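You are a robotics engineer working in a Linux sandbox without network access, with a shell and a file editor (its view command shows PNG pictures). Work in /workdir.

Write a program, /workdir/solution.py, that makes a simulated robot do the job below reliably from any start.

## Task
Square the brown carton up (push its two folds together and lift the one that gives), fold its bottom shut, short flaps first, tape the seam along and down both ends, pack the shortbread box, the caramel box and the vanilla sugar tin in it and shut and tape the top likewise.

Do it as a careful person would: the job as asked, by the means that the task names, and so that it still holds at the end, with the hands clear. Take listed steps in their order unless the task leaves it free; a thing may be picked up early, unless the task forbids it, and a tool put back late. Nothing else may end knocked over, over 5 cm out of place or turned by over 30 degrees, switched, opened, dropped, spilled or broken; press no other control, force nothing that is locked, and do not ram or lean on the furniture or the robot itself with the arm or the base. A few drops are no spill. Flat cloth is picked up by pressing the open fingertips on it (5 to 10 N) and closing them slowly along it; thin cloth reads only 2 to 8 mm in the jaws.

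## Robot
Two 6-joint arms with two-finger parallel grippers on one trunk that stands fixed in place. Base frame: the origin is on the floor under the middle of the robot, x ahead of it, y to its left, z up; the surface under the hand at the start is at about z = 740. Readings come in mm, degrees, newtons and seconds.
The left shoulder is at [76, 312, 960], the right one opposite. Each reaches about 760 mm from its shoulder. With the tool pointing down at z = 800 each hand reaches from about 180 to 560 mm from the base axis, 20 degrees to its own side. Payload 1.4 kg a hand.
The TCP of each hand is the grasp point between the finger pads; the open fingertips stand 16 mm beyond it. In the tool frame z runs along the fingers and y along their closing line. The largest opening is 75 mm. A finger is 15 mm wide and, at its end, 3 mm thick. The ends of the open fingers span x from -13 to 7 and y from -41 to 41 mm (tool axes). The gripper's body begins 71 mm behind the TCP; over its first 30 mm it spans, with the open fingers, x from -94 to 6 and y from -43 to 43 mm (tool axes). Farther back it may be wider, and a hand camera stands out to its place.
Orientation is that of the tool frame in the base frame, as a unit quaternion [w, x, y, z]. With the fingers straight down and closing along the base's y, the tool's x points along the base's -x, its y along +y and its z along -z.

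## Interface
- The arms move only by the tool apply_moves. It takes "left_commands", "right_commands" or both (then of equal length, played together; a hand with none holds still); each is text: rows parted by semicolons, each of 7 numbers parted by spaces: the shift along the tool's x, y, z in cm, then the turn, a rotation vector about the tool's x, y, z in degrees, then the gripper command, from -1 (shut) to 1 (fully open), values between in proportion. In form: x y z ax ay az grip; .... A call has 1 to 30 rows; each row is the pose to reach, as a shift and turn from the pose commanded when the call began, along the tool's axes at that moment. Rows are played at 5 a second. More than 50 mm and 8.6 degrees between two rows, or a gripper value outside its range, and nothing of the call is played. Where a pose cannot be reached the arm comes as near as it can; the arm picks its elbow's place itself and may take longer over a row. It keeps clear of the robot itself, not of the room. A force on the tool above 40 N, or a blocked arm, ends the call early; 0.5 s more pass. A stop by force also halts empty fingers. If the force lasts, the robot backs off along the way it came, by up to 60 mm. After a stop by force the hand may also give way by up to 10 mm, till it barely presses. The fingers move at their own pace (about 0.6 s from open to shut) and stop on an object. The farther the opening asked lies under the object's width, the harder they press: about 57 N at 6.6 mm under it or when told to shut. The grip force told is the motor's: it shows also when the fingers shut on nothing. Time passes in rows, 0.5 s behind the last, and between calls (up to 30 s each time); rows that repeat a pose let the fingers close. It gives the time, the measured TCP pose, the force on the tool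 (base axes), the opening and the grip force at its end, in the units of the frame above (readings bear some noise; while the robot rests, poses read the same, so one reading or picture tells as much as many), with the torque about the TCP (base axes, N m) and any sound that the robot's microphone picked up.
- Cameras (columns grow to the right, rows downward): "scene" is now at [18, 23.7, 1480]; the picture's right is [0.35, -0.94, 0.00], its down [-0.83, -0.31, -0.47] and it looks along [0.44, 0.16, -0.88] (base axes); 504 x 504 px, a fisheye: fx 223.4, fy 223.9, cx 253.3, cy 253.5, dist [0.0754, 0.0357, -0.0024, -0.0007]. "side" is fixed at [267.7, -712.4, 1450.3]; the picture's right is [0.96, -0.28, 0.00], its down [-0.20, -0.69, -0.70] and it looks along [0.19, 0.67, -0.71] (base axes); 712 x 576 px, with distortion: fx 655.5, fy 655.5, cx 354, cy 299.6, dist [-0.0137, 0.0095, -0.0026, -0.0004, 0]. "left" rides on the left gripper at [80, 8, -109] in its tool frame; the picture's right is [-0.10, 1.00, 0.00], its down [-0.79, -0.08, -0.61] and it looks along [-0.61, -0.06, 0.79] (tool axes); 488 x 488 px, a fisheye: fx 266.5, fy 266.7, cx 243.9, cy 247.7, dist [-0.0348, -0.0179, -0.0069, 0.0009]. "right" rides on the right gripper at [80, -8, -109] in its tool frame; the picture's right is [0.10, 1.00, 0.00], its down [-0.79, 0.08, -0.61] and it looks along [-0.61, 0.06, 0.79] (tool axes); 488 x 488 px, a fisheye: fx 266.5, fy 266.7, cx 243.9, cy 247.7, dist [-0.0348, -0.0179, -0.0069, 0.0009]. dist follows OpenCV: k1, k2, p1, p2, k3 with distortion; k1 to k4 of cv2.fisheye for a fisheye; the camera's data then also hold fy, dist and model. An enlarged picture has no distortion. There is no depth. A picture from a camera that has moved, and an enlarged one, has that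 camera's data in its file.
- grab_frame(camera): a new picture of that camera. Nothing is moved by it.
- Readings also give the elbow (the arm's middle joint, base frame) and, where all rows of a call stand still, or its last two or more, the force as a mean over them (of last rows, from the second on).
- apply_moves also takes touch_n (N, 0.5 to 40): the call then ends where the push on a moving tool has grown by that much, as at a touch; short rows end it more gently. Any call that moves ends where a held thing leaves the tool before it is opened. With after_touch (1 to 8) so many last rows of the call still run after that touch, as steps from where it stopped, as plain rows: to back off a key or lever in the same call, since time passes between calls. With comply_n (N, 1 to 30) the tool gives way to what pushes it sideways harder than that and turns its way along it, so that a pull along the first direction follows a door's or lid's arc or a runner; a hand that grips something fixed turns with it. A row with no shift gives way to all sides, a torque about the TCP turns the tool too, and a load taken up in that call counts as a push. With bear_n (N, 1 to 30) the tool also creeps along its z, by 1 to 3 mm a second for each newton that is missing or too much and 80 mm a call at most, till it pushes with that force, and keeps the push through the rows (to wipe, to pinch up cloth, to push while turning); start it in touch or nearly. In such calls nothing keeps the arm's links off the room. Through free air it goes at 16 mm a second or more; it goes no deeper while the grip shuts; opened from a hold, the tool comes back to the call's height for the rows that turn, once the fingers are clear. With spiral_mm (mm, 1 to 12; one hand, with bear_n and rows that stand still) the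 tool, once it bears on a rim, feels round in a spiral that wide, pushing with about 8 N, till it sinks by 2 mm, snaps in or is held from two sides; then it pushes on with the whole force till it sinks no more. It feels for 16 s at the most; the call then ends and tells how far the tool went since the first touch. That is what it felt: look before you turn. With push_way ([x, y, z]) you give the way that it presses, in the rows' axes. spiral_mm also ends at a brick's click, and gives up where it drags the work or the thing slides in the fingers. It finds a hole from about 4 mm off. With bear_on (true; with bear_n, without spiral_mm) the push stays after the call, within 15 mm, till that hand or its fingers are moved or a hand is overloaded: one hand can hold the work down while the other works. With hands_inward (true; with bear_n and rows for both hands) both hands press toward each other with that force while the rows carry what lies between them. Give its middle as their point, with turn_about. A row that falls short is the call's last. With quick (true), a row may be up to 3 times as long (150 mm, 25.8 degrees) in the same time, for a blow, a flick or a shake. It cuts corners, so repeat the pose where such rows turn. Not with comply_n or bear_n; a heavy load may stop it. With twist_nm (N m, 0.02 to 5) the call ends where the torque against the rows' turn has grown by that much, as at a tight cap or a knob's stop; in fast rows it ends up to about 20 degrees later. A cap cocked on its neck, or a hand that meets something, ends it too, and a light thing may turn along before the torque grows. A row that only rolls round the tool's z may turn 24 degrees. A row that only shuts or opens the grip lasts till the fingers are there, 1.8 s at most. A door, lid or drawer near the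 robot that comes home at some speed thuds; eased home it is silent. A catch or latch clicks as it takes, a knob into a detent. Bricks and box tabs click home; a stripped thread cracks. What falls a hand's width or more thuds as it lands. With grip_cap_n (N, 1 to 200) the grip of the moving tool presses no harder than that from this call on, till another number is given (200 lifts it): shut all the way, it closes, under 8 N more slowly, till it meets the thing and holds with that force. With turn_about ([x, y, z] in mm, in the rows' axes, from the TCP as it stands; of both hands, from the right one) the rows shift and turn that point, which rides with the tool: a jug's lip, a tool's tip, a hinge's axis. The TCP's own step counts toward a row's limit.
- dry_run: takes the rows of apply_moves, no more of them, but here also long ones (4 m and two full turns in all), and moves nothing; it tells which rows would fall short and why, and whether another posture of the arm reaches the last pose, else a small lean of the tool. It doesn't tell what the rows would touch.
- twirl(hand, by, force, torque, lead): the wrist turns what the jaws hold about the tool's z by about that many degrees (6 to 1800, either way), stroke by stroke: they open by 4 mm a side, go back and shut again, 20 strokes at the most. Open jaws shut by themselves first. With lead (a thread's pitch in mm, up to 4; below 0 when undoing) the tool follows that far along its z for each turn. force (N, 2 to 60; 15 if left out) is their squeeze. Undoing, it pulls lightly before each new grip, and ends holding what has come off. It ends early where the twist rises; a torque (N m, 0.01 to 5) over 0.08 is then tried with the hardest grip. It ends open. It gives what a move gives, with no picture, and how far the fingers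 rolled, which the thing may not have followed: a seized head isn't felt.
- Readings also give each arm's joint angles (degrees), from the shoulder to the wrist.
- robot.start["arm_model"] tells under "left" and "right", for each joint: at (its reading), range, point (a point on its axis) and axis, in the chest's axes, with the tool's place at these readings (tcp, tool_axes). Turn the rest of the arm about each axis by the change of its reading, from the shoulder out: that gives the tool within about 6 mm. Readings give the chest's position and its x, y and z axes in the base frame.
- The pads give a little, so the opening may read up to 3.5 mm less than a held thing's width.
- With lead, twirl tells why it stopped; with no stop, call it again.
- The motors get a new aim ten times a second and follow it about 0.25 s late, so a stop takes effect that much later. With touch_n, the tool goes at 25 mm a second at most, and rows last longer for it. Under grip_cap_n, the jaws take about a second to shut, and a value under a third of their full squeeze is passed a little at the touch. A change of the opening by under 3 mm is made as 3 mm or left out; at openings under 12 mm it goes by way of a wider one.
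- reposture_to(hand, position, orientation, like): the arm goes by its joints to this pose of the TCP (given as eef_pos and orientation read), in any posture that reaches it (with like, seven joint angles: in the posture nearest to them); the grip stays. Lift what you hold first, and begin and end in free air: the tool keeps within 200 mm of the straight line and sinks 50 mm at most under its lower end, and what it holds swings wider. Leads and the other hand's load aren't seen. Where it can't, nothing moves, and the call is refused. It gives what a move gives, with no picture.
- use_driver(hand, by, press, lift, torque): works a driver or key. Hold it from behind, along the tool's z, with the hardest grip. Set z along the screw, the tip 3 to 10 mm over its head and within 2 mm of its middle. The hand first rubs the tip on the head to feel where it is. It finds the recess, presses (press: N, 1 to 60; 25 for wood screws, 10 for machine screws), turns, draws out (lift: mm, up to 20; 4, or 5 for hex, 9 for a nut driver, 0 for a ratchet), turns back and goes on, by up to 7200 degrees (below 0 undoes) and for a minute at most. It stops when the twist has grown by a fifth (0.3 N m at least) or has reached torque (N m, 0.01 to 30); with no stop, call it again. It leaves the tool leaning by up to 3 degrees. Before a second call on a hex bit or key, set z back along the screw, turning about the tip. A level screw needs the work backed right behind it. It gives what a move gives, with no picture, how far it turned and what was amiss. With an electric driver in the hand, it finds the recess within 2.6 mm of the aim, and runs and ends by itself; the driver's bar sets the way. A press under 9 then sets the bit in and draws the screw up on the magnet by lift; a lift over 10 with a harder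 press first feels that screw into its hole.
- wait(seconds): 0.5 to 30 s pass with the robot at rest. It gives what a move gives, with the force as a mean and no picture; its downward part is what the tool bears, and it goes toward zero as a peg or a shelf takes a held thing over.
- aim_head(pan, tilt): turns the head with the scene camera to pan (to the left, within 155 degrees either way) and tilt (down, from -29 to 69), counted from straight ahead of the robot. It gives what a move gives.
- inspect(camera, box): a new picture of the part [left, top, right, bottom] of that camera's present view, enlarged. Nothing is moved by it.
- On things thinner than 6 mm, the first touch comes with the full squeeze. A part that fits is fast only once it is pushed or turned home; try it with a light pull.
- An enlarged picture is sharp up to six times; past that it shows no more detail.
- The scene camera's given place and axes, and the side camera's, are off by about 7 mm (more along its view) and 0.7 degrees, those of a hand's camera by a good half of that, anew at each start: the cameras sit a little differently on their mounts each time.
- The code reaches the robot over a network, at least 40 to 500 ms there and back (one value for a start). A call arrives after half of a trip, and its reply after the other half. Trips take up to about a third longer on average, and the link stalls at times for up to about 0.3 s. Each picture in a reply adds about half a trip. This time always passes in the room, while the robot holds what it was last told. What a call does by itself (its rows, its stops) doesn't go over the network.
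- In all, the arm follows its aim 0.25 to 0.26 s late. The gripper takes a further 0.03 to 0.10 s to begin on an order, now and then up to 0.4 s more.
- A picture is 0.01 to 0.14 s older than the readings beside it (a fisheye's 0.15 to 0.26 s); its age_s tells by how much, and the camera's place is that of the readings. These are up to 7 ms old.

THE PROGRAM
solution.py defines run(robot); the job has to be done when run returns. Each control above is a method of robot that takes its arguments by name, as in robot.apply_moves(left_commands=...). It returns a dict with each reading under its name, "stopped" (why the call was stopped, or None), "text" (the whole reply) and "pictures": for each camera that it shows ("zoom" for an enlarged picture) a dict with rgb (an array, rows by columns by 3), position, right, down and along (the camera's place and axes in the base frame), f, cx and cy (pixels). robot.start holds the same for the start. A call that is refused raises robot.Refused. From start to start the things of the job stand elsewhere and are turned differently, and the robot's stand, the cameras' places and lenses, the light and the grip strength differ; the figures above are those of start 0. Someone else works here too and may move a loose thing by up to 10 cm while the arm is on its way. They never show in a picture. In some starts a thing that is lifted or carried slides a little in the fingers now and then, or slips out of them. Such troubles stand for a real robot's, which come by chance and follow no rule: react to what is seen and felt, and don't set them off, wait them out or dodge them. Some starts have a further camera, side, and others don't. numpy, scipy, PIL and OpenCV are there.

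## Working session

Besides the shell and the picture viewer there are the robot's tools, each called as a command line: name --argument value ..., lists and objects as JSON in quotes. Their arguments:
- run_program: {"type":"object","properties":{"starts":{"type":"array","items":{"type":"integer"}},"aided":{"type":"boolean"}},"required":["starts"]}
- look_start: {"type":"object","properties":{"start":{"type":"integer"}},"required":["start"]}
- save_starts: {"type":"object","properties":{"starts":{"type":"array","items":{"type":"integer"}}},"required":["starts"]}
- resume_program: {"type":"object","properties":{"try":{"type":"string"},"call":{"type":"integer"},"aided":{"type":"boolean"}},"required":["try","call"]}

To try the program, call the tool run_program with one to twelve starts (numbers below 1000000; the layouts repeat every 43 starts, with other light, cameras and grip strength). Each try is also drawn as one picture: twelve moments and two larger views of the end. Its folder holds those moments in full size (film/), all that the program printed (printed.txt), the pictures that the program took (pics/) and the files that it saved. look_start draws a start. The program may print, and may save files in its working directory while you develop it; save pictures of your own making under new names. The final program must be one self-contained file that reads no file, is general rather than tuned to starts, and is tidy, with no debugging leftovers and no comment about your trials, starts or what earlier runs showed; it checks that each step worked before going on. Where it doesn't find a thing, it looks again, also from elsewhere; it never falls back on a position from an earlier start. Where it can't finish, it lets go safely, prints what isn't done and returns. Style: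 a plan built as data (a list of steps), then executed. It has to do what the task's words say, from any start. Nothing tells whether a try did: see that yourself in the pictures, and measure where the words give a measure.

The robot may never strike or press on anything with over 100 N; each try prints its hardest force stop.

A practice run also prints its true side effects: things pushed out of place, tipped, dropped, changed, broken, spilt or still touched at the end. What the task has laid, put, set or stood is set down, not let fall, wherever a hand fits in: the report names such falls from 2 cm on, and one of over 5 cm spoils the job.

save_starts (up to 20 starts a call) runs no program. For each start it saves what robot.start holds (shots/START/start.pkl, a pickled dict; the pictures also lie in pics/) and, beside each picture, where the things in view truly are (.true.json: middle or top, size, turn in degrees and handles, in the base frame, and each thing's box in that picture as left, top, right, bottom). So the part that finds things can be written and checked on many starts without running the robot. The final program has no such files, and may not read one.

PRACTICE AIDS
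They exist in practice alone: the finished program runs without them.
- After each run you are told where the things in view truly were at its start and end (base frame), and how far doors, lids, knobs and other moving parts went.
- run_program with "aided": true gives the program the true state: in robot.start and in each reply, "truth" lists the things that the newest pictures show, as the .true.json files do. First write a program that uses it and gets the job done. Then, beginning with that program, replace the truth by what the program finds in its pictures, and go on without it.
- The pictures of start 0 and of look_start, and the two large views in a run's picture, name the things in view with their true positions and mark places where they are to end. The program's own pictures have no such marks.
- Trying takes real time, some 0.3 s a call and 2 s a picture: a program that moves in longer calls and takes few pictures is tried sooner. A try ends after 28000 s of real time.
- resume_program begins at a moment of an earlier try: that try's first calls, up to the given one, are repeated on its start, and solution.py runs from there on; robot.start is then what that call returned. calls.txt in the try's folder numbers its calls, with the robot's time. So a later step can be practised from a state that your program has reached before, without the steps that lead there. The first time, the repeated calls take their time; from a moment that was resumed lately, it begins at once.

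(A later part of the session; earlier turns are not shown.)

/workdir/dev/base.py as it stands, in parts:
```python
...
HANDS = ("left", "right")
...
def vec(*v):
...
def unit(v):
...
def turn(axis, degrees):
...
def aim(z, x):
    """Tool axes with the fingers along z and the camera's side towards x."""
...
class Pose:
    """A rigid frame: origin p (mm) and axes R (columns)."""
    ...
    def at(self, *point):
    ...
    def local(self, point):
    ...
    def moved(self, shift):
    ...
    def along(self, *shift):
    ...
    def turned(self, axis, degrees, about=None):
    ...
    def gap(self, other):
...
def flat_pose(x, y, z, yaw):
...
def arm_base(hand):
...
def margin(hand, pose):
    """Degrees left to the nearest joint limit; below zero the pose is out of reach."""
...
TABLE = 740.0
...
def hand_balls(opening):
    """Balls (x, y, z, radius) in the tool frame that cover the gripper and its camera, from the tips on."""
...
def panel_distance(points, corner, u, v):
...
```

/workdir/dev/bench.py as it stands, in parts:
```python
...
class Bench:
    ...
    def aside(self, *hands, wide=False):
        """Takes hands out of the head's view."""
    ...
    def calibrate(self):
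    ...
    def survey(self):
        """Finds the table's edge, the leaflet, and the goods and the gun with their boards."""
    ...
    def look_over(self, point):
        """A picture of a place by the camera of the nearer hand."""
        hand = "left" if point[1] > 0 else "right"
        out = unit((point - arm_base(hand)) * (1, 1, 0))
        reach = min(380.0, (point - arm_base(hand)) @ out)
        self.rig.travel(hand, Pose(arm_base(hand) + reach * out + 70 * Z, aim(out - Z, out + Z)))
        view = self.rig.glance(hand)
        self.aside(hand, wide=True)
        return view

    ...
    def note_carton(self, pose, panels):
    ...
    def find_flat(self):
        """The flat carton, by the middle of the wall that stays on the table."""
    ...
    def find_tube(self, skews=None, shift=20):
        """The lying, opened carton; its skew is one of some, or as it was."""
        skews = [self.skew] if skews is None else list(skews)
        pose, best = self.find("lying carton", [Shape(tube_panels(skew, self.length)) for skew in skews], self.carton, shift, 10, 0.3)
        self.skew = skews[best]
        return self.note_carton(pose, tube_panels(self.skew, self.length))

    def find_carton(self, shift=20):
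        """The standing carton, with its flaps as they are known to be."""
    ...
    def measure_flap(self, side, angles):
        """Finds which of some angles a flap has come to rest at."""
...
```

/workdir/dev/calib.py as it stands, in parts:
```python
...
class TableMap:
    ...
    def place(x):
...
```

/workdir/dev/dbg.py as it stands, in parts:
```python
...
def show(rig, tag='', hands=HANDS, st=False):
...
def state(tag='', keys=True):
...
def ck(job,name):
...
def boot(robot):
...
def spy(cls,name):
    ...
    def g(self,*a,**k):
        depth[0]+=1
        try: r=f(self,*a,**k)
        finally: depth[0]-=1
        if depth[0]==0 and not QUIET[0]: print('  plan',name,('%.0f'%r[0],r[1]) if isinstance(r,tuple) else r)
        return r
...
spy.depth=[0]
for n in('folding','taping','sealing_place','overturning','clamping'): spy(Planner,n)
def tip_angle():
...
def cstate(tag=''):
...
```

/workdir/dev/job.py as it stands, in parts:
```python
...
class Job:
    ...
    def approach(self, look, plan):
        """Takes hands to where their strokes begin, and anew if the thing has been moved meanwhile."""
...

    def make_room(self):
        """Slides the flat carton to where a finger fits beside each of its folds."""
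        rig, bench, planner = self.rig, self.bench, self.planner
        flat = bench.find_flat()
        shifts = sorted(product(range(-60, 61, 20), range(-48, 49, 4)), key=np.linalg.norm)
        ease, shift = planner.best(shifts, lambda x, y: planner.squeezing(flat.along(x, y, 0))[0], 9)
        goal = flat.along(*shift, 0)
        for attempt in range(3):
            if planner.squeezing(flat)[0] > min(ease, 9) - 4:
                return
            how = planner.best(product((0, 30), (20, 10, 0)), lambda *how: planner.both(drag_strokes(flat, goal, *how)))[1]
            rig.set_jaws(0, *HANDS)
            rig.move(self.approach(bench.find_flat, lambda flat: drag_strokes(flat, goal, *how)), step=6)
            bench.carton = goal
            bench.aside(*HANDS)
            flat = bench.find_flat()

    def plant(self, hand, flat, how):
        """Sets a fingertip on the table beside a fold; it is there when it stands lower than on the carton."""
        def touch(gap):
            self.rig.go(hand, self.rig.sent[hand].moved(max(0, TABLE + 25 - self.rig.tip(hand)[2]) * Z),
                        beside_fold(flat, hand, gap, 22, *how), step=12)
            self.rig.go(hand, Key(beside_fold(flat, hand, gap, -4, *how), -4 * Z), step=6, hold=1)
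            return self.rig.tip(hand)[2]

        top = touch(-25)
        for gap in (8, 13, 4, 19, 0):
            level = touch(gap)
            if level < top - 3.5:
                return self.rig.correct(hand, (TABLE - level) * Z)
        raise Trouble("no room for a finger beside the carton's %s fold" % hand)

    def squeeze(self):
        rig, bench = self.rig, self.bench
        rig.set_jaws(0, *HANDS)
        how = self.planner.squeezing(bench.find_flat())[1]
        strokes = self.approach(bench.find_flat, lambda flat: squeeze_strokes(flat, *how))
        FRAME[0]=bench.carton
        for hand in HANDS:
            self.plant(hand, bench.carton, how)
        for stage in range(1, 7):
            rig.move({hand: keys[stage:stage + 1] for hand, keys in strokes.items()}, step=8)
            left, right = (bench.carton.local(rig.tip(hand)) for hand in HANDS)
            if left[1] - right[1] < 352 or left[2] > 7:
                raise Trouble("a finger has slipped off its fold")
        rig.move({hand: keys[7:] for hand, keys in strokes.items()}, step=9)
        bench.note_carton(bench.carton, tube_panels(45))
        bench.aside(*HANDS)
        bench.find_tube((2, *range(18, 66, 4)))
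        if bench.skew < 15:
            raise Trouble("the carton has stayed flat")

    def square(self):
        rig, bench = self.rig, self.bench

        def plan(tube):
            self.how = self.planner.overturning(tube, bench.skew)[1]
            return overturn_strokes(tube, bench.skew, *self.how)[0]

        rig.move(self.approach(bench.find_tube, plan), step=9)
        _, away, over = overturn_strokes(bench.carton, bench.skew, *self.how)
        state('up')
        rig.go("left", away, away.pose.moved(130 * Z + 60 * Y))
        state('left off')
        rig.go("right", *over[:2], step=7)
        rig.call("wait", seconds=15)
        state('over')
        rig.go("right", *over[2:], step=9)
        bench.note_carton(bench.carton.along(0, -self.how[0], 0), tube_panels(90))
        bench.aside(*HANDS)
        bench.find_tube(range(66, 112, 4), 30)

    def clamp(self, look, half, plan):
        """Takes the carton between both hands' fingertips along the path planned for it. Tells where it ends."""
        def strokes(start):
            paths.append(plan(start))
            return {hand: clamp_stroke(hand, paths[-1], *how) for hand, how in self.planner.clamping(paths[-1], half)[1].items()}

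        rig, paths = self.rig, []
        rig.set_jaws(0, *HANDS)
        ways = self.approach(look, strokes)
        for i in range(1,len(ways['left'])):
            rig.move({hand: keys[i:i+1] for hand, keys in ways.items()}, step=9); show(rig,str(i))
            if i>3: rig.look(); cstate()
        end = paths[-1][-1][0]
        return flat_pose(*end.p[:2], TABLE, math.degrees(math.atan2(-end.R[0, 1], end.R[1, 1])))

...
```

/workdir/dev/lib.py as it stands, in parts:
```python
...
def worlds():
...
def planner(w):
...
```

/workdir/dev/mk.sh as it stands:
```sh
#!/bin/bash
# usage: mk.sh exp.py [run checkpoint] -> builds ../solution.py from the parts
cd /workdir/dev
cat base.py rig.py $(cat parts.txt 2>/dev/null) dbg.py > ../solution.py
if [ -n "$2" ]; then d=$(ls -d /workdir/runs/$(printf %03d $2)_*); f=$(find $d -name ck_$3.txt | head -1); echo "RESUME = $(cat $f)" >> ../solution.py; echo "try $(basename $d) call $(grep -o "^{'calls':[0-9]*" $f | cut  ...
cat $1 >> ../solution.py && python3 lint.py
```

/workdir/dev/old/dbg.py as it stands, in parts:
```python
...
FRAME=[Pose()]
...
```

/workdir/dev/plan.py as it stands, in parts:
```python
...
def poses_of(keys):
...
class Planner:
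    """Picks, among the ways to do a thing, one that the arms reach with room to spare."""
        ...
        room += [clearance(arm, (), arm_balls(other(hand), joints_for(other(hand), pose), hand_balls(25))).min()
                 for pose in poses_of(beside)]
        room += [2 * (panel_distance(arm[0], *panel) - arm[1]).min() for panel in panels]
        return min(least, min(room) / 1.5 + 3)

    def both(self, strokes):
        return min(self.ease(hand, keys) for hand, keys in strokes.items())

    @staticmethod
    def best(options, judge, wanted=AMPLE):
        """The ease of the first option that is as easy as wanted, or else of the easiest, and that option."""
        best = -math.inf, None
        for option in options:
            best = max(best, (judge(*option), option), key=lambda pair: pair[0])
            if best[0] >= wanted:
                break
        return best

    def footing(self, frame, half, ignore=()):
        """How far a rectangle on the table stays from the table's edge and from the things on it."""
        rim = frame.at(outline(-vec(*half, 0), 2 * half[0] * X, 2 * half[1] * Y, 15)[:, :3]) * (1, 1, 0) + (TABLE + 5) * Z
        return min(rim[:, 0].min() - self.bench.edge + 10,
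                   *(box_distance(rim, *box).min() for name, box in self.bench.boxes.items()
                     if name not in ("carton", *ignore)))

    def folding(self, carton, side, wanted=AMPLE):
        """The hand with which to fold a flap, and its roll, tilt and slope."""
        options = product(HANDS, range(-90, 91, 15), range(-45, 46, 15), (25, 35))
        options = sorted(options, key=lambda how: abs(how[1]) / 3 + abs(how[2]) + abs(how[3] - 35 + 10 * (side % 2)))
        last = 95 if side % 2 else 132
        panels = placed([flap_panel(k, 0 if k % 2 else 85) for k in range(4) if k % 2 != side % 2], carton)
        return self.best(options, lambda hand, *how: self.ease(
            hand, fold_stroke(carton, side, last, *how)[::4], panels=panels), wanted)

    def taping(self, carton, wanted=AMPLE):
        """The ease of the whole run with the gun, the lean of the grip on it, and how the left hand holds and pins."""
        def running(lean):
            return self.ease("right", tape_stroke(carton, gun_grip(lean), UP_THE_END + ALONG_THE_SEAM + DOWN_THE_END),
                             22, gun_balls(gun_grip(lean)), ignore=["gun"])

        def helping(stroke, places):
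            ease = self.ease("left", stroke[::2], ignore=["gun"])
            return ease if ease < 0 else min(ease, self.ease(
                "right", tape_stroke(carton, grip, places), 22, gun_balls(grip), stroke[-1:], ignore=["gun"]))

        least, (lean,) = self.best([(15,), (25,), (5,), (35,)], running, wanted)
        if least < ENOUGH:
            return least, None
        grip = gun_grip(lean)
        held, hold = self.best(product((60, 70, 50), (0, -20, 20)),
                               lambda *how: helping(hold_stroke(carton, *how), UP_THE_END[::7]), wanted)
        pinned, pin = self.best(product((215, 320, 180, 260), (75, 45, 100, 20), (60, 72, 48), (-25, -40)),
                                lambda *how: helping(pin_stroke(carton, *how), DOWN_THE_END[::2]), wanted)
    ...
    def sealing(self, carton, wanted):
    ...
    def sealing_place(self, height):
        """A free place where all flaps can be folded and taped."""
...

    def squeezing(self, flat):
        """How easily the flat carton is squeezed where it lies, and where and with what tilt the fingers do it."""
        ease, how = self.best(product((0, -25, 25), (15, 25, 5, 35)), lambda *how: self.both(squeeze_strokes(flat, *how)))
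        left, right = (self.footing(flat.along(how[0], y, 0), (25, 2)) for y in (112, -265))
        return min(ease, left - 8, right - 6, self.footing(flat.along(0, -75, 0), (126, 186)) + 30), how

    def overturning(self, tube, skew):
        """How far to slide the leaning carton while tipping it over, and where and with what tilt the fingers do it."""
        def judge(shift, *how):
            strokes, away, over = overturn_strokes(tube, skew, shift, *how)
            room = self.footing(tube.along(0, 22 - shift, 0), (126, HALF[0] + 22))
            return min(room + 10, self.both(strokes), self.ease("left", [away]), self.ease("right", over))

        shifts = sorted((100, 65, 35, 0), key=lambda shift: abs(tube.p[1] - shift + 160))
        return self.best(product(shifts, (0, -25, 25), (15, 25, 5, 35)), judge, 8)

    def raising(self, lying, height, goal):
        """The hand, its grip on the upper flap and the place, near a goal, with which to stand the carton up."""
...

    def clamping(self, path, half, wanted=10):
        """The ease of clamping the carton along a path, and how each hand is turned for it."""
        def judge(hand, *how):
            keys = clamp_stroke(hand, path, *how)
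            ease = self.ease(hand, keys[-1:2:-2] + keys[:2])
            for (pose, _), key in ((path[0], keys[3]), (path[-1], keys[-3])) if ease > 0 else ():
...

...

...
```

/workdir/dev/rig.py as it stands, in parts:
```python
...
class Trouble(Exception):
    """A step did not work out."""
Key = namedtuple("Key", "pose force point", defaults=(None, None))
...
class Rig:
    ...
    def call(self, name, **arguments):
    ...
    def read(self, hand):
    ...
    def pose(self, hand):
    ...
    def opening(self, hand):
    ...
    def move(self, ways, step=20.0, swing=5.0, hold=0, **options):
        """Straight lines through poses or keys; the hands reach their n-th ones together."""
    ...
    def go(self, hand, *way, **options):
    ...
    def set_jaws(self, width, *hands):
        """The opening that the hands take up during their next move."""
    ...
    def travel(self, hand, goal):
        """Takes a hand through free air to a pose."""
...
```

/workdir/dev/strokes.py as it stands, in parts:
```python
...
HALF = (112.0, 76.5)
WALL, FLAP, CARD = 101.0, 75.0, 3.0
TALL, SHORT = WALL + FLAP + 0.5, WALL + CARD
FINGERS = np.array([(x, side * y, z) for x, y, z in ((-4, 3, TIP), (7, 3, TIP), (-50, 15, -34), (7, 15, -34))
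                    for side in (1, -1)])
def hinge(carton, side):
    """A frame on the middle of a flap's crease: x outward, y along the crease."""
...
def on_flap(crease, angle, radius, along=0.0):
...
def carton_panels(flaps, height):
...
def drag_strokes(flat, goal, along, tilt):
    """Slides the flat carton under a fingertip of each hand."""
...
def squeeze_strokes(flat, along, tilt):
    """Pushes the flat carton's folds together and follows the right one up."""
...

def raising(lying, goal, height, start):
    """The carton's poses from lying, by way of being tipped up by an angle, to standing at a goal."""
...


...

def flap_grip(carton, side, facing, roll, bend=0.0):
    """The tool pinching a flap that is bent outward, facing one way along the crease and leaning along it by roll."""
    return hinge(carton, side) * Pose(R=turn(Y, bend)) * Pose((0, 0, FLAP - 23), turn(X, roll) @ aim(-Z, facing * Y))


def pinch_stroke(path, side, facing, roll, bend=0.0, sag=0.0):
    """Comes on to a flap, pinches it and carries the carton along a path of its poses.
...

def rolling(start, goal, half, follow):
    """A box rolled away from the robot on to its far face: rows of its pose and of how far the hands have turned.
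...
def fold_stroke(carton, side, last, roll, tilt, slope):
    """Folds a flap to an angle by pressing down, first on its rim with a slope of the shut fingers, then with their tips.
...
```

```bash
cd /workdir; for n in 048 051 052; do echo "=== $n"; ls -d runs/${n}_*; awk '/^def run/{f=1} f' runs/${n}_start14/solution.py | head -40; cut -c1-170 runs/${n}_start14/printed.txt | head -34; done; sed -n 594,600p runs/050_start14/solution.py; sed -n 510,515p runs/050_start14/solution.py; ls runs/050_start14/pics runs/048_start14/pics | tr '\n' ' '
```

```text
=== 048
runs/048_start14
def run(robot):
    rig,W=boot(robot); S,G=W['S'],W['G']; rig.carried['right']=gun_balls(G); e=S.R[:,0]
    rig.look('scene')
    def go(s,z,g,fz=0,fx=0,**k):
        rig.go('right',gcmd(gunat(S,s,z,g),G,-fz*Z+fx*e),**k); gshow(rig,S,G,'%d,%d'%(s,z))
    for g in (90,100,110,118,126,134,142,150):
        go(-55,16,g,4,0,step=5)
        if 'snap' in rig.now['text']: break
    zoom(rig,'side',S.at(-80,0,0),200); state(rig)
    go(-55,50,g); go(-55,60,90)
    zoom(rig,'side',S.at(-80,0,0),200); state(rig)
-55,16 roller(-59 -1 20) g89 F(0 1 -0) dc(5 1 5) dh(6 -3 4) t90 room 176
-55,16 roller(-59 -0 19) g99 F(-1 -1 2) dc(4 3 3) dh(4 1 3) t90 room 176
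-55,16 roller(-57 -0 17) g109 F(1 1 -1) dc(2 3 1) dh(1 3 2) t90 room 176
-55,16 roller(-56 1 16) g118 F(1 -0 -0) dc(1 4 -0) dh(-0 4 1) t90 room 176
-55,16 roller(-55 2 14) g126 F(2 3 -0) dc(-2 5 -2) dh(-3 7 1) t90 room 176
-55,16 roller(-54 2 14) g134 F(0 -1 -0) dc(-4 7 -4) dh(-5 8 -1) t90 room 166
-55,16 roller(-54 3 15) g142 F(1 1 0) dc(-8 7 -5) dh(-8 8 -1) t90 [heard: snap] room 153
 <> c(4 75 -50) y-69 t90 bb=90 fb=90 lb=90 rb=90 rt=1 
-55,50 roller(-54 1 48) g143 F(0 -1 -5) dc(-7 9 -5) dh(-8 11 -1) t90 room 176
-55,60 roller(-57 -4 61) g90 F(0 -1 -5) dc(7 2 5) dh(7 -3 3) t89 room 176
 <> c(4 75 -50) y-69 t90 bb=90 fb=90 lb=90 rb=90 rt=1 lw=87 
=== 051
runs/051_start14
def run(robot):
    rig,W=boot(robot); rig.look('scene'); S=struth(rig); rig.boxes['carton']=(S.moved(-50*Z),vec(112,79,127))
    def RS(h,l=35):
        n=S.R[:,0]*SIGN[h]; return turn(Y,-10)@turn(np.cross(Z,n),l)@aim(-Z,n)
    def sf(h,a,f=0,r=55,out=0,l=35): return arc(h,S,(SIGN[h],0),110,a,r,RS(h,l),f,out=out)
    K=('lb','rb')
    for h in HANDS: rig.travel(h,sf(h,10,r=90))
    rig.move(**{h:[sf(h,35,r=50)] for h in HANDS},step=12)
    for wait in (0,0,20,30):
        rig.move(**{h:[sf(h,a,f,50,l=l) for a,f,l in ((65,2.5,35),(90,5,35),(110,5.5,30),(122,5.5,27))] for h in HANDS},step=7); state(rig,'bent',keys=K)
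        if wait: rig.call('wait',seconds=wait); rig.look('scene'); state(rig,'held',keys=K)
        rig.move(**{h:[sf(h,100,0,50,l=30),sf(h,70,0,50),sf(h,40,0,50)] for h in HANDS},step=12); state(rig,'back',keys=K)
    rig.move(**{h:[sf(h,0,0,70,out=25)] for h in HANDS},step=12)
    rig.travel('right',Pose((300,-300,1000),DOWN)); rig.look('scene'); S=struth(rig); state(rig)
    ck(rig,'seventy',dict(S=S))
    h='left'
    rig.travel(h,nearflap(S,h,0,5,up=22))
    for a,l,f in ((3,5,1),(20,10,7),(45,18,8),(68,20,8),(90,20,10)):
        rig.go(h,nearflap(S,h,a,l,f),step=6); show(rig,str(a),[h],st=True)
        if a==45 and truth(rig)['front bottom flap']['now']<12: break
 <bent> c(272 -17 866) y-86 t90 lb=132 rb=143 
 <back> c(272 -19 866) y-87 t90 lb=68 rb=75 
 <bent> c(272 -19 866) y-87 t90 lb=135 rb=144 
 <back> c(273 -20 866) y-87 t90 lb=73 rb=80 
 <bent> c(272 -20 866) y-87 t90 lb=137 rb=146 
 <held> c(272 -20 866) y-87 t90 lb=138 rb=146 
 <back> c(272 -20 866) y-87 t90 lb=84 rb=92 
 <bent> c(272 -20 866) y-87 t90 lb=140 rb=148 
 <held> c(272 -20 866) y-87 t90 lb=140 rb=148 
 <back> c(273 -21 866) y-87 t90 lb=85 rb=90 
 <> c(273 -21 866) y-87 t90 bb=-1 fb=-1 lb=85 rb=90 lw=87 
ck seventy 82
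3       L(248 -29 984) d(-3 0 3) F(-1 1 -0) <> c(273 -21 866) y-87 t90 bb=-1 fb=-1 lb=85 rb=90 lw=87 
20      L(261 -25 982) d(-9 -10 24) F(-3 -0 5) dr(-5 1 -0) <> c(275 -21 866) y-87 t90 bb=-1 fb=6 lb=85 rb=90 bt=2 lw=88 
45      L(280 -23 979) d(-20 -9 40) F(-3 2 11) dr(-6 4 0) <> c(280 -21 866) y-88 t90 bb=-1 fb=20 lb=85 rb=90 bt=5 ft=-3 lw=89 
68      L(313 -23 946) d(-4 -10 32) F(-2 2 7) dr(-6 0 1) <> c(274 -22 866) y-88 t90 bb=-7 fb=60 lb=88 rb=90 ft=1 lw=90 
90      L(316 -18 922) d(-14 -14 39) F(-1 1 9) dr(-6 3 1) <> c(291 -19 866) y-89 t90 bb=-2 fb=79 lb=89 rb=90 bt=5 ft=-2 lw=90 
=== 052
runs/052_start8
def regrip(rig,G):
    g=truth(rig)['red tape gun']; P=rig.pose('right')*G.inv()
    c=P.local(g['centre']); h=P.local(g['handles'][0])-c
    R=Rotation.align_vectors([unit(h)],[unit((-93,-17,0))])[0].as_matrix()
    return Pose(c,R).inv()*G

def notes(rig):
def gunat(S,s,z,g):
    c,n=math.cos(math.radians(g)),math.sin(math.radians(g))
    a=-vec(c,0,n); b=vec(-n,0,c); R=np.column_stack([a,b,np.cross(a,b)])
    return S*Pose(vec(s,0,z)-R@vec(143,-52,0),R)
def gcmd(P,G,force=(0,0,0)):
    return pressing('right',P*G,np.array(force,float),P.at(143,-52,0),(4.3,P.at(35,0,0)))
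runs/048_start14/pics: 188_scene.json 188_scene.png 189_scene.json 189_scene.png 197_zoom.json 197_zoom.png 201_zoom.json 201_zoom.png  runs/050_start14/pics: 207_zoom.json 207_zoom.png 208_scene.json 208_scene.png 216_left.json 216_left.png 217_zoom.json 217_zoom.png 222_left.json 222_left.png 223_zoom.json 223_zoom.png 224_zoom.json 224_zoom.png awk: fatal: cannot open file `runs/052_start14/solution.py' for reading: No such file or directory
cut: runs/052_start14/printed.txt: No such file or directory
```

```bash
cd /workdir/dev; python3 - <<'E'
p=open('plan.py').read()
p=p.replace('''    def footing(self, frame, half, ignore=()):''','''    def footing(self, frame, half, ignore=(), overhang=10):''')
p=p.replace('''rim[:, 0].min() - self.bench.edge + 10,''','''rim[:, 0].min() - self.bench.edge + overhang,''')
p=p.replace('''self.footing(flat.along(0, -75, 0), (126, 186)) + 30), how
''','''self.footing(flat.along(0, -75, 0), (126, 186), overhang=35) + 3), how

    def flat_place(self, flat):
        """Where to slide the flat carton, so that it can be squeezed and later be raised by its near end."""
        def judge(place):
            ease = min((place.p[0] - 365) / 5, self.footing(place.along(0, -75, 0), (126, 186), overhang=35) + 3)
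            return min(ease, self.squeezing(place)[0]) if ease > -4 else ease

        places = [flat.moved(vec(x, y, 0)).turned(Z, yaw, flat.at(0, -75, 0))
                  for x in range(-60, 101, 20) for y in range(-48, 49, 6) for yaw in (0, -8, 8)]
        places.sort(key=lambda place: np.dot(flat.gap(place), (1, 4)))
        ease, (place,) = self.best(zip(places), judge, 9)
        return flat if judge(flat) > min(ease, 9) - 4 else place
''')
open('plan.py','w').write(p)
E
cat > t.py <<'E'
from lib import *
W=worlds()
for s,w in W.items():
    P=planner(w); goal=P.sealing_place(TALL); flat=w['flat']; t=time.time()
    f=P.flat_place(flat); t=time.time()-t
    e,(shift,*how)=P.overturning(f,45)
    tube=f.along(0,-shift,0)
    e2,(place,*r)=P.raising(tube,TALL,goal)
    print(s,(f.p-flat.p)[:2],'%.0f %.0fs'%(f.yaw-flat.yaw,t),'sq %.0f ov %.0f'%(P.squeezing(f)[0],e),tube.p[:2],'%.0f'%tube.yaw,'e%.0f off%.0f/%.0f %s'%(e2,*goal.gap(place),r),sep=' | ')
E
python3 t.py
```

```text
0 | [0. 0.] | 0 0s | sq 15 ov 15 | [ 427.7 -164. ] | -2 | e12 off0/0 [0, 'left', 1, -70, 50]
1 | [-20.   0.] | 0 0s | sq 15 ov 6 | [ 471.4 -102.8] | -9 | e13 off0/0 [0, 'left', 1, -60, 28]
2 | [48.1 13.9] | 8 37s | sq 5 ov 10 | [ 406.9 -199.7] | 6 | e12 off7/35 [0, 'right', 1, 50, 40]
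4 | [0. 0.] | 0 0s | sq 15 ov 15 | [ 499.7 -191.4] | 11 | e13 off0/0 [0, 'left', 1, -70, 28]
5 | [0. 0.] | 0 0s | sq 9 ov 9 | [ 464.7 -107.6] | 5 | e13 off0/0 [0, 'left', 1, -50, 28]
6 | [20.  0.] | 0 1s | sq 11 ov 12 | [ 499.  -170.4] | 8 | e13 off0/0 [0, 'left', 1, -70, 28]
7 | [0. 0.] | 0 0s | sq 15 ov 12 | [ 415.5 -103.5] | -6 | e11 off0/0 [0, 'left', 1, -70, 50]
9 | [72.3 11.1] | -8 3s | sq 2 ov 9 | [ 379.9 -155.6] | 5 | e7 off11/35 [12, 'right', 1, 70, 40]
13 | [ 0. 12.] | 0 1s | sq 12 ov 15 | [ 494.7 -174.8] | 6 | e13 off0/0 [0, 'left', 1, -70, 28]
14 | [0. 0.] | 0 0s | sq 15 ov 8 | [ 374.2 -105.8] | -12 | e-50 off0/0 [0, 'left', -1, -60, 40]
16 | [0. 0.] | 0 0s | sq 15 ov 8 | [ 498. -170.] | 0 | e13 off0/0 [0, 'left', 1, -70, 28]
```

```bash
cd /workdir/dev; python3 - <<'E'
s=open('strokes.py').read()
s=s.replace("Pose((0, 0, FLAP - 23), turn(X, roll) @ aim(-Z, facing * Y))","Pose((0, -0.5 * roll, FLAP - 23), turn(X, roll) @ aim(-Z, facing * Y))")
open('strokes.py','w').write(s)
p=open('plan.py').read()
a=p.index('    def raising('); b=p.index('    def clamping(')
p=p[:a]+'''    @staticmethod
    def flap_grips(side, bends):
        """The grips on a flap with which the hand stays clear of the carton."""
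        def room(facing, roll, bend):
            panels = carton_panels([-bend * (k == side) for k in range(4)], TALL)
            centres = flap_grip(Pose(), side, facing, roll, bend).at(balls[:, :3])
            return min((panel_distance(centres, *panel) - balls[:, 3])[14 * (k == 4 + side):].min()
                       for k, panel in enumerate(panels))

        balls = hand_balls(50)
        return [grip for grip in product((1, -1), sorted(range(-70, 71, 10), key=abs), bends) if room(*grip) > 1]

    def raising(self, lying, height, goal):
        """The place, a goal or one near it, at which to stand the carton up, and the hand and its grip on the upper flap."""
        def keys(place, *grip):
            return pinch_stroke(raising(lying, place, height, 20 + grip[2] / 3), 3, *grip)

        def judge(place, sag, hand, *grip):
            return min(self.ease(hand, keys(place, *grip, sag)[3:], 30), starts[(hand, *grip)]) - sag / 12

        starts = {(hand, *grip): self.ease(hand, keys(goal, *grip)[:3], 50) - grip[2] / 15 - abs(grip[1]) / 40
                  for grip in self.flap_grips(3, (15, 28, 40, 50)) for hand in HANDS}
        grips = sorted(starts, key=starts.get, reverse=True)
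        grips = [grip for grip in grips if starts[grip] > min(4, starts[grips[0]] - 2)]
        places = [flat_pose(x, y, TABLE + height, heading) for x in range(290, 460, 25) for y in range(-280, 30, 35)
                  for heading in (80, 95, 110)]
        places = [place for place in sorted(places, key=lambda place: np.dot(goal.gap(place), (1, 2)))
                  if self.footing(place, vec(*HALF) + 2) > 14]
        return self.best([(goal, sag, *grip) for sag in (0, 12) for grip in grips]
                         + [(place, sag, *grip) for sag in (0, 12) for place in places[:30] for grip in grips[:12]], judge, 4)

    def shifting(self, carton, goal):
        """The hand, and its grip on an upright flap, that carries the standing carton to a place."""
        options = [(hand, side, *grip) for side in (1, 3, 0, 2) for grip in self.flap_grips(side, [0]) for hand in HANDS]
        return self.best(options, lambda hand, *grip: self.ease(hand, pinch_stroke(shifting(carton, goal), *grip), 30), 10)

'''+p[b:]
a=p.index('    def squeezing('); b=p.index('    def overturning(')
p=p[:a]+'''    def elbow_room(self, flat, along):
        """The room around the flat carton, and for a finger beside each of its folds."""
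        left, right = (self.footing(flat.along(along, y, 0), (25, 2)) for y in (112, -265))
        return min(left - 8, right - 6, self.footing(flat.along(0, -75, 0), (126, 186), overhang=35) + 3)

    def squeezing(self, flat):
        """How easily the flat carton is squeezed where it lies, and where and with what tilt the fingers do it."""
        return self.best(product((0, -25, 25), (15, 25, 5, 35)), lambda along, tilt: min(
            self.elbow_room(flat, along), self.both(squeeze_strokes(flat, along, tilt))), 12)

    def flat_place(self, flat):
        """Where to slide the flat carton, so that it can be squeezed and later be raised by its near end."""
        def room(place):
            return min((place.at(0, -60, 0)[0] - 365) / 5, self.elbow_room(place, 0), 9)

        def judge(place):
            return min(room(place), self.squeezing(place)[0])

        places = [flat.moved(vec(x, y, 0)).turned(Z, yaw, flat.at(x, y - 75, 0))
                  for x in range(-60, 101, 20) for y in range(-48, 49, 6) for yaw in (0, -8, 8)]
        places.sort(key=lambda place: np.dot(flat.gap(place), (1, 4)) - 30 * room(place))
        ease, (place,) = self.best(zip(places[:40]), judge, room(places[0]) - 1)
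        return flat if judge(flat) > ease - 3 else place

'''+p[b:]
open('plan.py','w').write(p)
E
python3 t.py; python3 - <<'E'
from lib import *
g=Planner.flap_grips(3,(0,28,50)); print([(f,b,min(r for ff,r,bb in g if ff==f and bb==b),max(r for ff,r,bb in g if ff==f and bb==b)) for f in(1,-1) for b in (0,28,50)])
E
```

```text
0 | [0. 0.] | 0 0s | sq 15 ov 15 | [ 427.7 -164. ] | -2 | e10 off0/0 [0, 'left', 1, -50, 50]
1 | [-20.   0.] | 0 0s | sq 15 ov 6 | [ 471.4 -102.8] | -9 | e12 off0/0 [0, 'left', 1, -50, 28]
2 | [40. 12.] | 0 1s | sq 4 ov 7 | [ 389.7 -202. ] | -2 | e-1 off0/0 [0, 'left', 1, -60, 50]
4 | [0. 0.] | 0 0s | sq 15 ov 15 | [ 499.7 -191.4] | 11 | e12 off0/0 [0, 'left', 1, -50, 28]
5 | [0. 0.] | 0 1s | sq 9 ov 9 | [ 464.7 -107.6] | 5 | e11 off0/0 [0, 'left', 1, -50, 28]
6 | [20.  0.] | 0 2s | sq 11 ov 12 | [ 499.  -170.4] | 8 | e12 off0/0 [0, 'left', 1, -50, 28]
7 | [0. 0.] | 0 0s | sq 15 ov 12 | [ 415.5 -103.5] | -6 | e10 off0/0 [0, 'left', 1, -60, 50]
9 | [68.4  1.6] | -8 1s | sq 6 ov 13 | [ 376.1 -165.2] | 5 | e-7 off40/20 [0, 'right', 1, 20, 50]
13 | [ 0. 12.] | 0 1s | sq 12 ov 15 | [ 494.7 -174.8] | 6 | e12 off0/0 [0, 'left', 1, -50, 28]
14 | [40.  0.] | 0 0s | sq 15 ov 6 | [ 414.2 -105.8] | -12 | e11 off0/0 [0, 'left', 1, -40, 50]
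16 | [0. 0.] | 0 0s | sq 13 ov 8 | [ 498. -170.] | 0 | e12 off0/0 [0, 'left', 1, -50, 28]
[(1, 0, -60, 10), (1, 28, -70, 20), (1, 50, -70, 30), (-1, 0, -10, 60), (-1, 28, -20, 70), (-1, 50, -30, 70)]
```

```bash
cd /workdir/dev; cat > t2.py <<'E'
from lib import *
W=worlds(); w=W[2]; P=planner(w); goal=P.sealing_place(TALL)
P.bench.boxes={}
G=P.flap_grips(3,(15,28,40,50,62))
for yaw in (-12,0,12):
  print('yaw',yaw)
  for x in (360,375,390,405):
    row=[]
    for y in (-100,-140,-180,-220):
        T=flat_pose(x,y,740,yaw); best=(-99,)
        for h in HANDS:
            for g in G:
                k=pinch_stroke(raising(T,goal,TALL,20+g[2]/3),3,*g)
                e0=P.ease(h,k[:3],50)
                if e0>best[0]:
                    e=min(e0,P.ease(h,k[3:],30))
                    if e>best[0]: best=(round(e),h[0],*g,[round(margin(h,q)) for q in poses_of(k)[:4]])
        row.append(str(best).replace(' ',''))
    print(x,*row)
E
python3 t2.py
```

```text
yaw -12
360 (0,'l',1,-50,62,[28,36,46,50]) (0,'l',1,-50,62,[36,43,54,52]) (0,'l',1,-50,62,[45,52,62,54]) (0,'l',1,-50,62,[54,62,71,55])
375 (6,'l',1,-70,62,[18,28,38,37]) (6,'l',1,-70,62,[25,34,44,42]) (6,'l',1,-70,62,[33,42,49,45]) (6,'l',1,-70,62,[41,48,52,49])
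390 (15,'l',1,-70,62,[21,31,38,36]) (15,'l',1,-70,62,[27,37,43,40]) (15,'l',1,-70,62,[35,44,47,44]) (15,'l',1,-70,62,[43,49,50,47])
405 (15,'l',1,-50,62,[33,42,53,48]) (15,'l',1,-50,62,[41,50,61,50]) (15,'l',1,-50,62,[49,58,67,52]) (15,'l',1,-50,62,[59,68,69,51])
yaw 0
360 (0,'l',1,-50,62,[34,38,47,57]) (0,'l',1,-50,62,[43,47,55,59]) (0,'l',1,-50,62,[53,56,64,60]) (0,'l',1,-50,62,[63,67,75,62])
375 (0,'l',1,-50,62,[35,40,49,57]) (0,'l',1,-50,62,[44,48,57,58]) (0,'l',1,-50,62,[54,58,66,60]) (0,'l',1,-50,62,[64,68,76,61])
390 (5,'l',1,-70,62,[21,28,36,51]) (5,'l',1,-70,62,[29,35,43,55]) (5,'l',1,-70,62,[38,42,50,59]) (5,'l',1,-70,62,[42,45,57,61])
405 (15,'l',1,-60,62,[29,36,45,55]) (15,'l',1,-60,62,[38,44,52,57]) (15,'l',1,-60,62,[47,52,60,58]) (15,'l',1,-60,62,[56,62,70,59])
yaw 12
360 (-7,'l',1,-70,62,[25,26,32,46]) (-7,'l',1,-70,62,[34,35,40,52]) (-7,'l',1,-70,62,[41,41,49,58]) (-7,'l',1,-70,62,[45,45,55,61])
375 (-2,'l',1,-60,62,[34,36,42,54]) (-2,'l',1,-60,62,[44,45,50,61]) (-2,'l',1,-60,62,[54,55,60,65]) (-2,'l',1,-60,62,[64,64,70,66])
390 (3,'l',1,-50,62,[46,47,54,63]) (3,'l',1,-50,62,[56,57,63,64]) (3,'l',1,-50,62,[67,67,73,66]) (3,'l',1,-50,62,[70,74,68,59])
405 (11,'l',1,-50,62,[47,49,56,62]) (11,'l',1,-50,62,[57,58,65,64]) (11,'l',1,-50,62,[67,69,75,65]) (11,'l',1,-50,62,[72,73,66,56])
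```

```bash
cd /workdir/dev; python3 - <<'E'
s=open('strokes.py').read()
a=s.index('def flap_grip('); b=s.index('def rolling(')
s=s[:a]+'''def flap_grip(carton, side, facing, roll, along, bend=0.0, flap=None):
    """The tool pinching a flap: facing one way along the crease, leaning along it by roll, and bent outward.

    The flap is bent as far as the tool, unless an angle is given for it.
    """
    point = on_flap(hinge(carton, side), -(bend if flap is None else flap), FLAP - 23, along)
    return Pose(point, hinge(carton, side).R @ turn(Y, bend) @ turn(X, roll) @ aim(-Z, facing * Y))


def pinch_stroke(path, side, grip, bend=0.0, sag=0.0):
    """Comes on to a flap, pinches it and carries the carton along a path of its poses.

    To spare the wrist, the flap may be bent outward at the start and inward at the end.
    """
    reaching, balls = flap_grip(path[0], side, *grip, bend, 0), hand_balls(PINCH_OPENING)[:14]
    centres = hinge(path[0], side).local(reaching.at(balls[:, :3]))
    depth = FLAP - np.min((centres[:, 2] - balls[:, 3])[(centres[:, 0] < 0) & (np.abs(centres[:, 1]) < HALF[0] + 10)])
    bends = np.r_[bend, np.interp(range(1, len(path)), (1, len(path) - 2), (0, -sag))]
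    keys = [flap_grip(pose, side, *grip, angle) for pose, angle in zip(path, bends)]
    return [reaching.moved((depth + 8) * path[0].R[:, 2]), reaching, *keys[:-1], Key(keys[-1], -(1 + sag / 10) * Z),
            keys[-1].moved(45 * unit(Z - keys[-1].R[:, 2]))]


'''+s[b:]
s=s.replace("FINGERS = np.array","PINCH_OPENING = 64.0\nFINGERS = np.array",1)
open('strokes.py','w').write(s)
p=open('plan.py').read()
a=p.index('    @staticmethod\n    def flap_grips('); b=p.index('    def clamping(')
p=p[:a]+'''    @staticmethod
    def flap_grips(side, bend):
        """The grips on a flap with which the hand stays clear of the carton, before and after it shuts."""
        def room(grip, flap, opening):
            balls = hand_balls(opening)
            centres = flap_grip(Pose(), side, *grip, bend, flap).at(balls[:, :3])
            return min((panel_distance(centres, *panel) - balls[:, 3])[14 * (k == 4 + side and not opening):].min()
                       for k, panel in enumerate(carton_panels([-flap * (k == side) for k in range(4)], TALL)))

        grips = [(facing, roll, -share * roll) for roll in sorted(range(-70, 71, 10), key=abs)
                 for facing in (1, -1) for share in (0.4, 1.0)]
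        return [grip for grip in grips if min(room(grip, 0, PINCH_OPENING), room(grip, bend, 0)) > 2]

    def raising(self, lying, height, goal):
        """The place, a goal or one near it, at which to stand the carton up, and the hand and its grip on the upper flap."""
        def keys(place, grip, bend, sag=0):
            return pinch_stroke(raising(lying, place, height, 20 + bend / 3), 3, grip, bend, sag)

        def judge(place, hand, grip, bend, sag):
            return min(self.ease(hand, keys(place, grip, bend, sag)[3:], 30), starts[hand, grip, bend]) - sag / 12

        starts = {(hand, grip, bend): self.ease(hand, keys(goal, grip, bend)[:3], PINCH_OPENING) - bend / 15 - abs(grip[2]) / 40
                  for bend in (15, 28, 40, 50) for grip in self.flap_grips(3, bend) for hand in HANDS}
        hows = sorted(starts, key=starts.get, reverse=True)
        hows = [how for how in hows if starts[how] > min(4, starts[hows[0]] - 2)]
        places = [flat_pose(x, y, TABLE + height, heading) for x in range(290, 460, 25) for y in range(-280, 30, 35)
                  for heading in (80, 95, 110)]
        places = [place for place in sorted(places, key=lambda place: np.dot(goal.gap(place), (1, 2)))
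                  if self.footing(place, vec(*HALF) + 2) > 14]
        return self.best([(goal, *how, sag) for sag in (0, 12) for how in hows]
                         + [(place, *how, sag) for sag in (0, 12) for place in places[:30] for how in hows[:12]], judge, 4)

    def shifting(self, carton, goal):
        """The hand, the upright flap and the grip on it that carry the standing carton to a place."""
        options = [(hand, side, grip) for side in (1, 3, 0, 2) for grip in self.flap_grips(side, 0) for hand in HANDS]
        return self.best(options, lambda hand, *how: self.ease(hand, pinch_stroke(shifting(carton, goal), *how), 30), 10)

'''+p[b:]
open('plan.py','w').write(p)
E
python3 t.py; python3 - <<'E'
from lib import *
for b in (0,28,40,50): print(b,[(f,r,round(a)) for f,r,a in Planner.flap_grips(3,b) if f==1])
E
```

```text
0 | [0. 0.] | 0 0s | sq 15 ov 15 | [ 427.7 -164. ] | -2 | e12 off0/0 ['left', (1, -50, 20.0), 40, 0]
1 | [-20.   0.] | 0 0s | sq 15 ov 6 | [ 471.4 -102.8] | -9 | e13 off0/0 ['left', (1, -50, 20.0), 28, 0]
2 | [40. 12.] | 0 1s | sq 4 ov 7 | [ 389.7 -202. ] | -2 | e11 off0/0 ['left', (1, -70, 28.0), 50, 0]
4 | [0. 0.] | 0 0s | sq 15 ov 15 | [ 499.7 -191.4] | 11 | e13 off0/0 ['left', (1, -50, 20.0), 28, 0]
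5 | [0. 0.] | 0 1s | sq 9 ov 9 | [ 464.7 -107.6] | 5 | e13 off0/0 ['left', (1, -50, 20.0), 28, 0]
6 | [20.  0.] | 0 2s | sq 11 ov 12 | [ 499.  -170.4] | 8 | e13 off0/0 ['left', (1, -50, 20.0), 28, 0]
7 | [0. 0.] | 0 0s | sq 15 ov 12 | [ 415.5 -103.5] | -6 | e12 off0/0 ['left', (1, -70, 28.0), 40, 0]
9 | [68.4  1.6] | -8 1s | sq 6 ov 13 | [ 376.1 -165.2] | 5 | e5 off16/35 ['right', (1, 30, -30.0), 50, 0]
13 | [ 0. 12.] | 0 1s | sq 12 ov 15 | [ 494.7 -174.8] | 6 | e13 off0/0 ['left', (1, -50, 20.0), 28, 0]
14 | [40.  0.] | 0 0s | sq 15 ov 6 | [ 414.2 -105.8] | -12 | e12 off0/0 ['left', (1, -60, 24.0), 40, 0]
16 | [0. 0.] | 0 0s | sq 13 ov 8 | [ 498. -170.] | 0 | e13 off0/0 ['left', (1, -50, 20.0), 28, 0]
0 [(1, 0, 0), (1, 0, 0), (1, -10, 4), (1, -10, 10), (1, 10, -4), (1, 10, -10), (1, -20, 8), (1, -20, 20), (1, -30, 12), (1, -30, 30), (1, -40, 16), (1, -40, 40), (1, -50, 20), (1, -50, 50), (1, -60, 24)]
28 [(1, 0, 0), (1, 0, 0), (1, -10, 4), (1, -10, 10), (1, 10, -4), (1, 10, -10), (1, -20, 8), (1, -20, 20), (1, 20, -8), (1, 20, -20), (1, -30, 12), (1, -30, 30), (1, -40, 16), (1, -40, 40), (1, -50, 20), (1, -50, 50), (1, -60, 24), (1, -60, 60), (1, -70, 28), (1, -70, 70)]
40 [(1, 0, 0), (1, 0, 0), (1, -10, 4), (1, -10, 10), (1, 10, -4), (1, 10, -10), (1, -20, 8), (1, -20, 20), (1, 20, -8), (1, 20, -20), (1, -30, 12), (1, -30, 30), (1, 30, -30), (1, -40, 16), (1, -40, 40), (1, -50, 20), (1, -50, 50), (1, -60, 24), (1, -60, 60), (1, -70, 28), (1, -70, 70)]
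50 [(1, 0, 0), (1, 0, 0), (1, -10, 4), (1, -10, 10), (1, 10, -4), (1, 10, -10), (1, -20, 8), (1, -20, 20), (1, 20, -8), (1, 20, -20), (1, -30, 12), (1, -30, 30), (1, 30, -30), (1, -40, 16), (1, -40, 40), (1, 40, -40), (1, -50, 20), (1, -50, 50), (1, -60, 24), (1, -60, 60), (1, -70, 28), (1, -70, 70)]
```

```bash
cd /workdir/dev; python3 - <<'E'
j=open('job.py').read()
a=j.index('    def make_room('); b=j.index('    def plant(')
j=j[:a]+'''    def make_room(self):
        """Slides the flat carton to where a finger fits beside each of its folds."""
        rig, bench, planner = self.rig, self.bench, self.planner
        for attempt in range(3):
            flat = bench.find_flat()
            goal = planner.flat_place(flat)
            if goal is flat:
                return
            how = planner.best(product((0, 30), (20, 10, 0)), lambda *how: planner.both(drag_strokes(flat, goal, *how)))[1]
            rig.set_jaws(0, *HANDS)
            rig.move(self.approach(bench.find_flat, lambda flat: drag_strokes(flat, goal, *how)), step=6)
            bench.carton = goal
            bench.aside(*HANDS)

'''+j[b:]
j=j.replace("        FRAME[0]=bench.carton\n","")
j=j.replace("        state('up')\n","").replace("        state('left off')\n","")
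a=j.index('    def clamp(')
j=j[:a]+'''    def carry(self, look, plan):
        """Pinches a flap and carries the carton by it along a stroke."""
        def opened(pose):
            hand, keys = plan(pose)
            rig.set_jaws(PINCH_OPENING, hand)
            return {hand: keys}

        rig = self.rig
        (hand, keys), = self.approach(look, opened).items()
        rig.go(hand, keys[1], step=10)
        rig.set_jaws(0, hand)
        rig.go(hand, keys[2], step=7, hold=3)
        cstate('pinched'); show(rig,'',[hand])
        if not 0.5 < rig.opening(hand) < 7:
            raise Trouble("the flap is not between the fingers")
        rig.go(hand, *keys[3:-1], step=12)
        cstate('carried'); show(rig,'',[hand])
        rig.grip(hand, 30)
        rig.go(hand, keys[-1], step=12)
        return hand

    def stand_up(self, height):
        """Raises the lying carton by its upper flap and stands it, with that end up, where it can be sealed."""
        def plan(lying):
            place, hand, grip, bend, sag = planner.raising(lying, height, goal)[1]
            places.append(place)
            return hand, pinch_stroke(raising(lying, place, height, 20 + bend / 3), 3, grip, bend, sag)

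        bench, planner = self.bench, self.planner
        goal, places = planner.sealing_place(height), []
        hand = self.carry(bench.find_tube, plan)
        bench.height, bench.flaps = height, [0.0] * 4
        bench.note_carton(places[-1], carton_panels(bench.flaps, height))
        bench.aside(hand)
        bench.find_carton(30)

    def shift(self):
        """Carries the open carton to a place where it can be sealed, unless it stands at one."""
        def plan(carton):
            hand, *how = planner.shifting(carton, goal)[1]
            return hand, pinch_stroke(shifting(carton, goal), *how)

        bench, planner = self.bench, self.planner
        if planner.sealing(bench.find_carton(), 7) < 7:
            goal = planner.sealing_place(bench.height)
            hand = self.carry(bench.find_carton, plan)
            bench.note_carton(goal, carton_panels(bench.flaps, bench.height))
            bench.aside(hand)
            bench.find_carton()

    def fold(self, side, last):
        rig, bench = self.rig, self.bench

        def plan(carton):
            hand, *how = self.planner.folding(carton, side)[1]
            rig.set_jaws(0, hand)
            return {hand: fold_stroke(carton, side, last, *how)}

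        (hand, keys), = self.approach(bench.find_carton, plan).items()
        rig.go(hand, *keys[1:], step=7)
        state('bent')
        if side % 2 == 0:
            rig.call("wait", seconds=20)
        rig.go(hand, *poses_of(keys[6:2:-1]), keys[3].pose.moved(45 * Z), step=12)
        bench.flaps[side] = 47 if side % 2 else 85
        bench.aside(hand)
        return bench.measure_flap(side, range(-6, 112, 3))
'''
open('job.py','w').write(j)
b=open('bench.py').read()
b=b.replace("aim(out - Z, out + Z)","aim(out - Z, -out - Z)")
b=b.replace("self.carton, shift, 10, 0.3)","self.carton, shift, 10, 0.43)")
open('bench.py','w').write(b)
d=open('dbg.py').read()
d=d.replace("'overturning','clamping'): spy","'overturning','clamping','raising','shifting'): spy")
d=d.replace("print('  plan',name,('%.0f'%r[0],r[1]) if isinstance(r,tuple) else r)","print('  plan',name,str(('%.0f'%r[0],r[1]) if isinstance(r,tuple) else r).replace(' | z 0.00 0.00 1.00',''))")
open('dbg.py','w').write(d)
E
cat > e.py <<'E'
def run(robot):
    job=boot(robot); rig,b=job.rig,job.bench; FRAME[0]=Pose(); QUIET[0]=True
    b.calibrate(); b.survey(); ck(job,'seen')
    job.make_room(); job.squeeze(); state('squeezed %d'%b.skew); job.square(); state('square %d'%b.skew); ck(job,'square')
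    QUIET[0]=False
    job.stand_up(TALL); job.shift(); state('stood'); ck(job,'stood')
    for k,last in ((0,130),(2,130),(1,95),(3,95)):
        state('flap %d'%job.fold(k,last)); ck(job,'f%d'%k)
E
./mk.sh e.py; python3 - <<'E'
from lib import *
for p in (vec(400,-200,800),vec(500,300,760),vec(450,-550,760),vec(300,0,760)):
    hand="left" if p[1]>0 else "right"; out=unit((p-arm_base(hand))*(1,1,0)); reach=min(380,(p-arm_base(hand))@out)
    P=Pose(arm_base(hand)+reach*out+70*Z,aim(out-Z,-out-Z)); cam=P.at(80,0,-109); d=P.R@vec(-.61,0,.79); print(margin(hand,P),cam,d)
E
```

```text
built
53.78283598269542 [ 271.8 -237.7 1050.5] [ 0.9  0.3 -0.1]
54.75150881752427 [ 306.4  300.  1050.5] [ 1.   0.  -0.1]
54.75150881752427 [ 267.4 -433.  1050.5] [ 0.8 -0.5 -0.1]
54.75150881752424 [ 213.9 -107.6 1050.5] [ 0.6  0.8 -0.1]
```

```bash
cd /workdir/dev; python3 - <<'E'
b=open('bench.py').read()
b=b.replace('''        reach = min(380.0, (point - arm_base(hand)) @ out)
        self.rig.travel(hand, Pose(arm_base(hand) + reach * out + 70 * Z, aim(out - Z, -out - Z)))''','''        reach = np.clip((point - arm_base(hand)) @ out - 160, 230, 380)
        self.rig.travel(hand, Pose(arm_base(hand) + reach * out + 40 * Z, aim(-Z, -out)))''')
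open('bench.py','w').write(b)
E
./mk.sh e.py
```

```text
built
```

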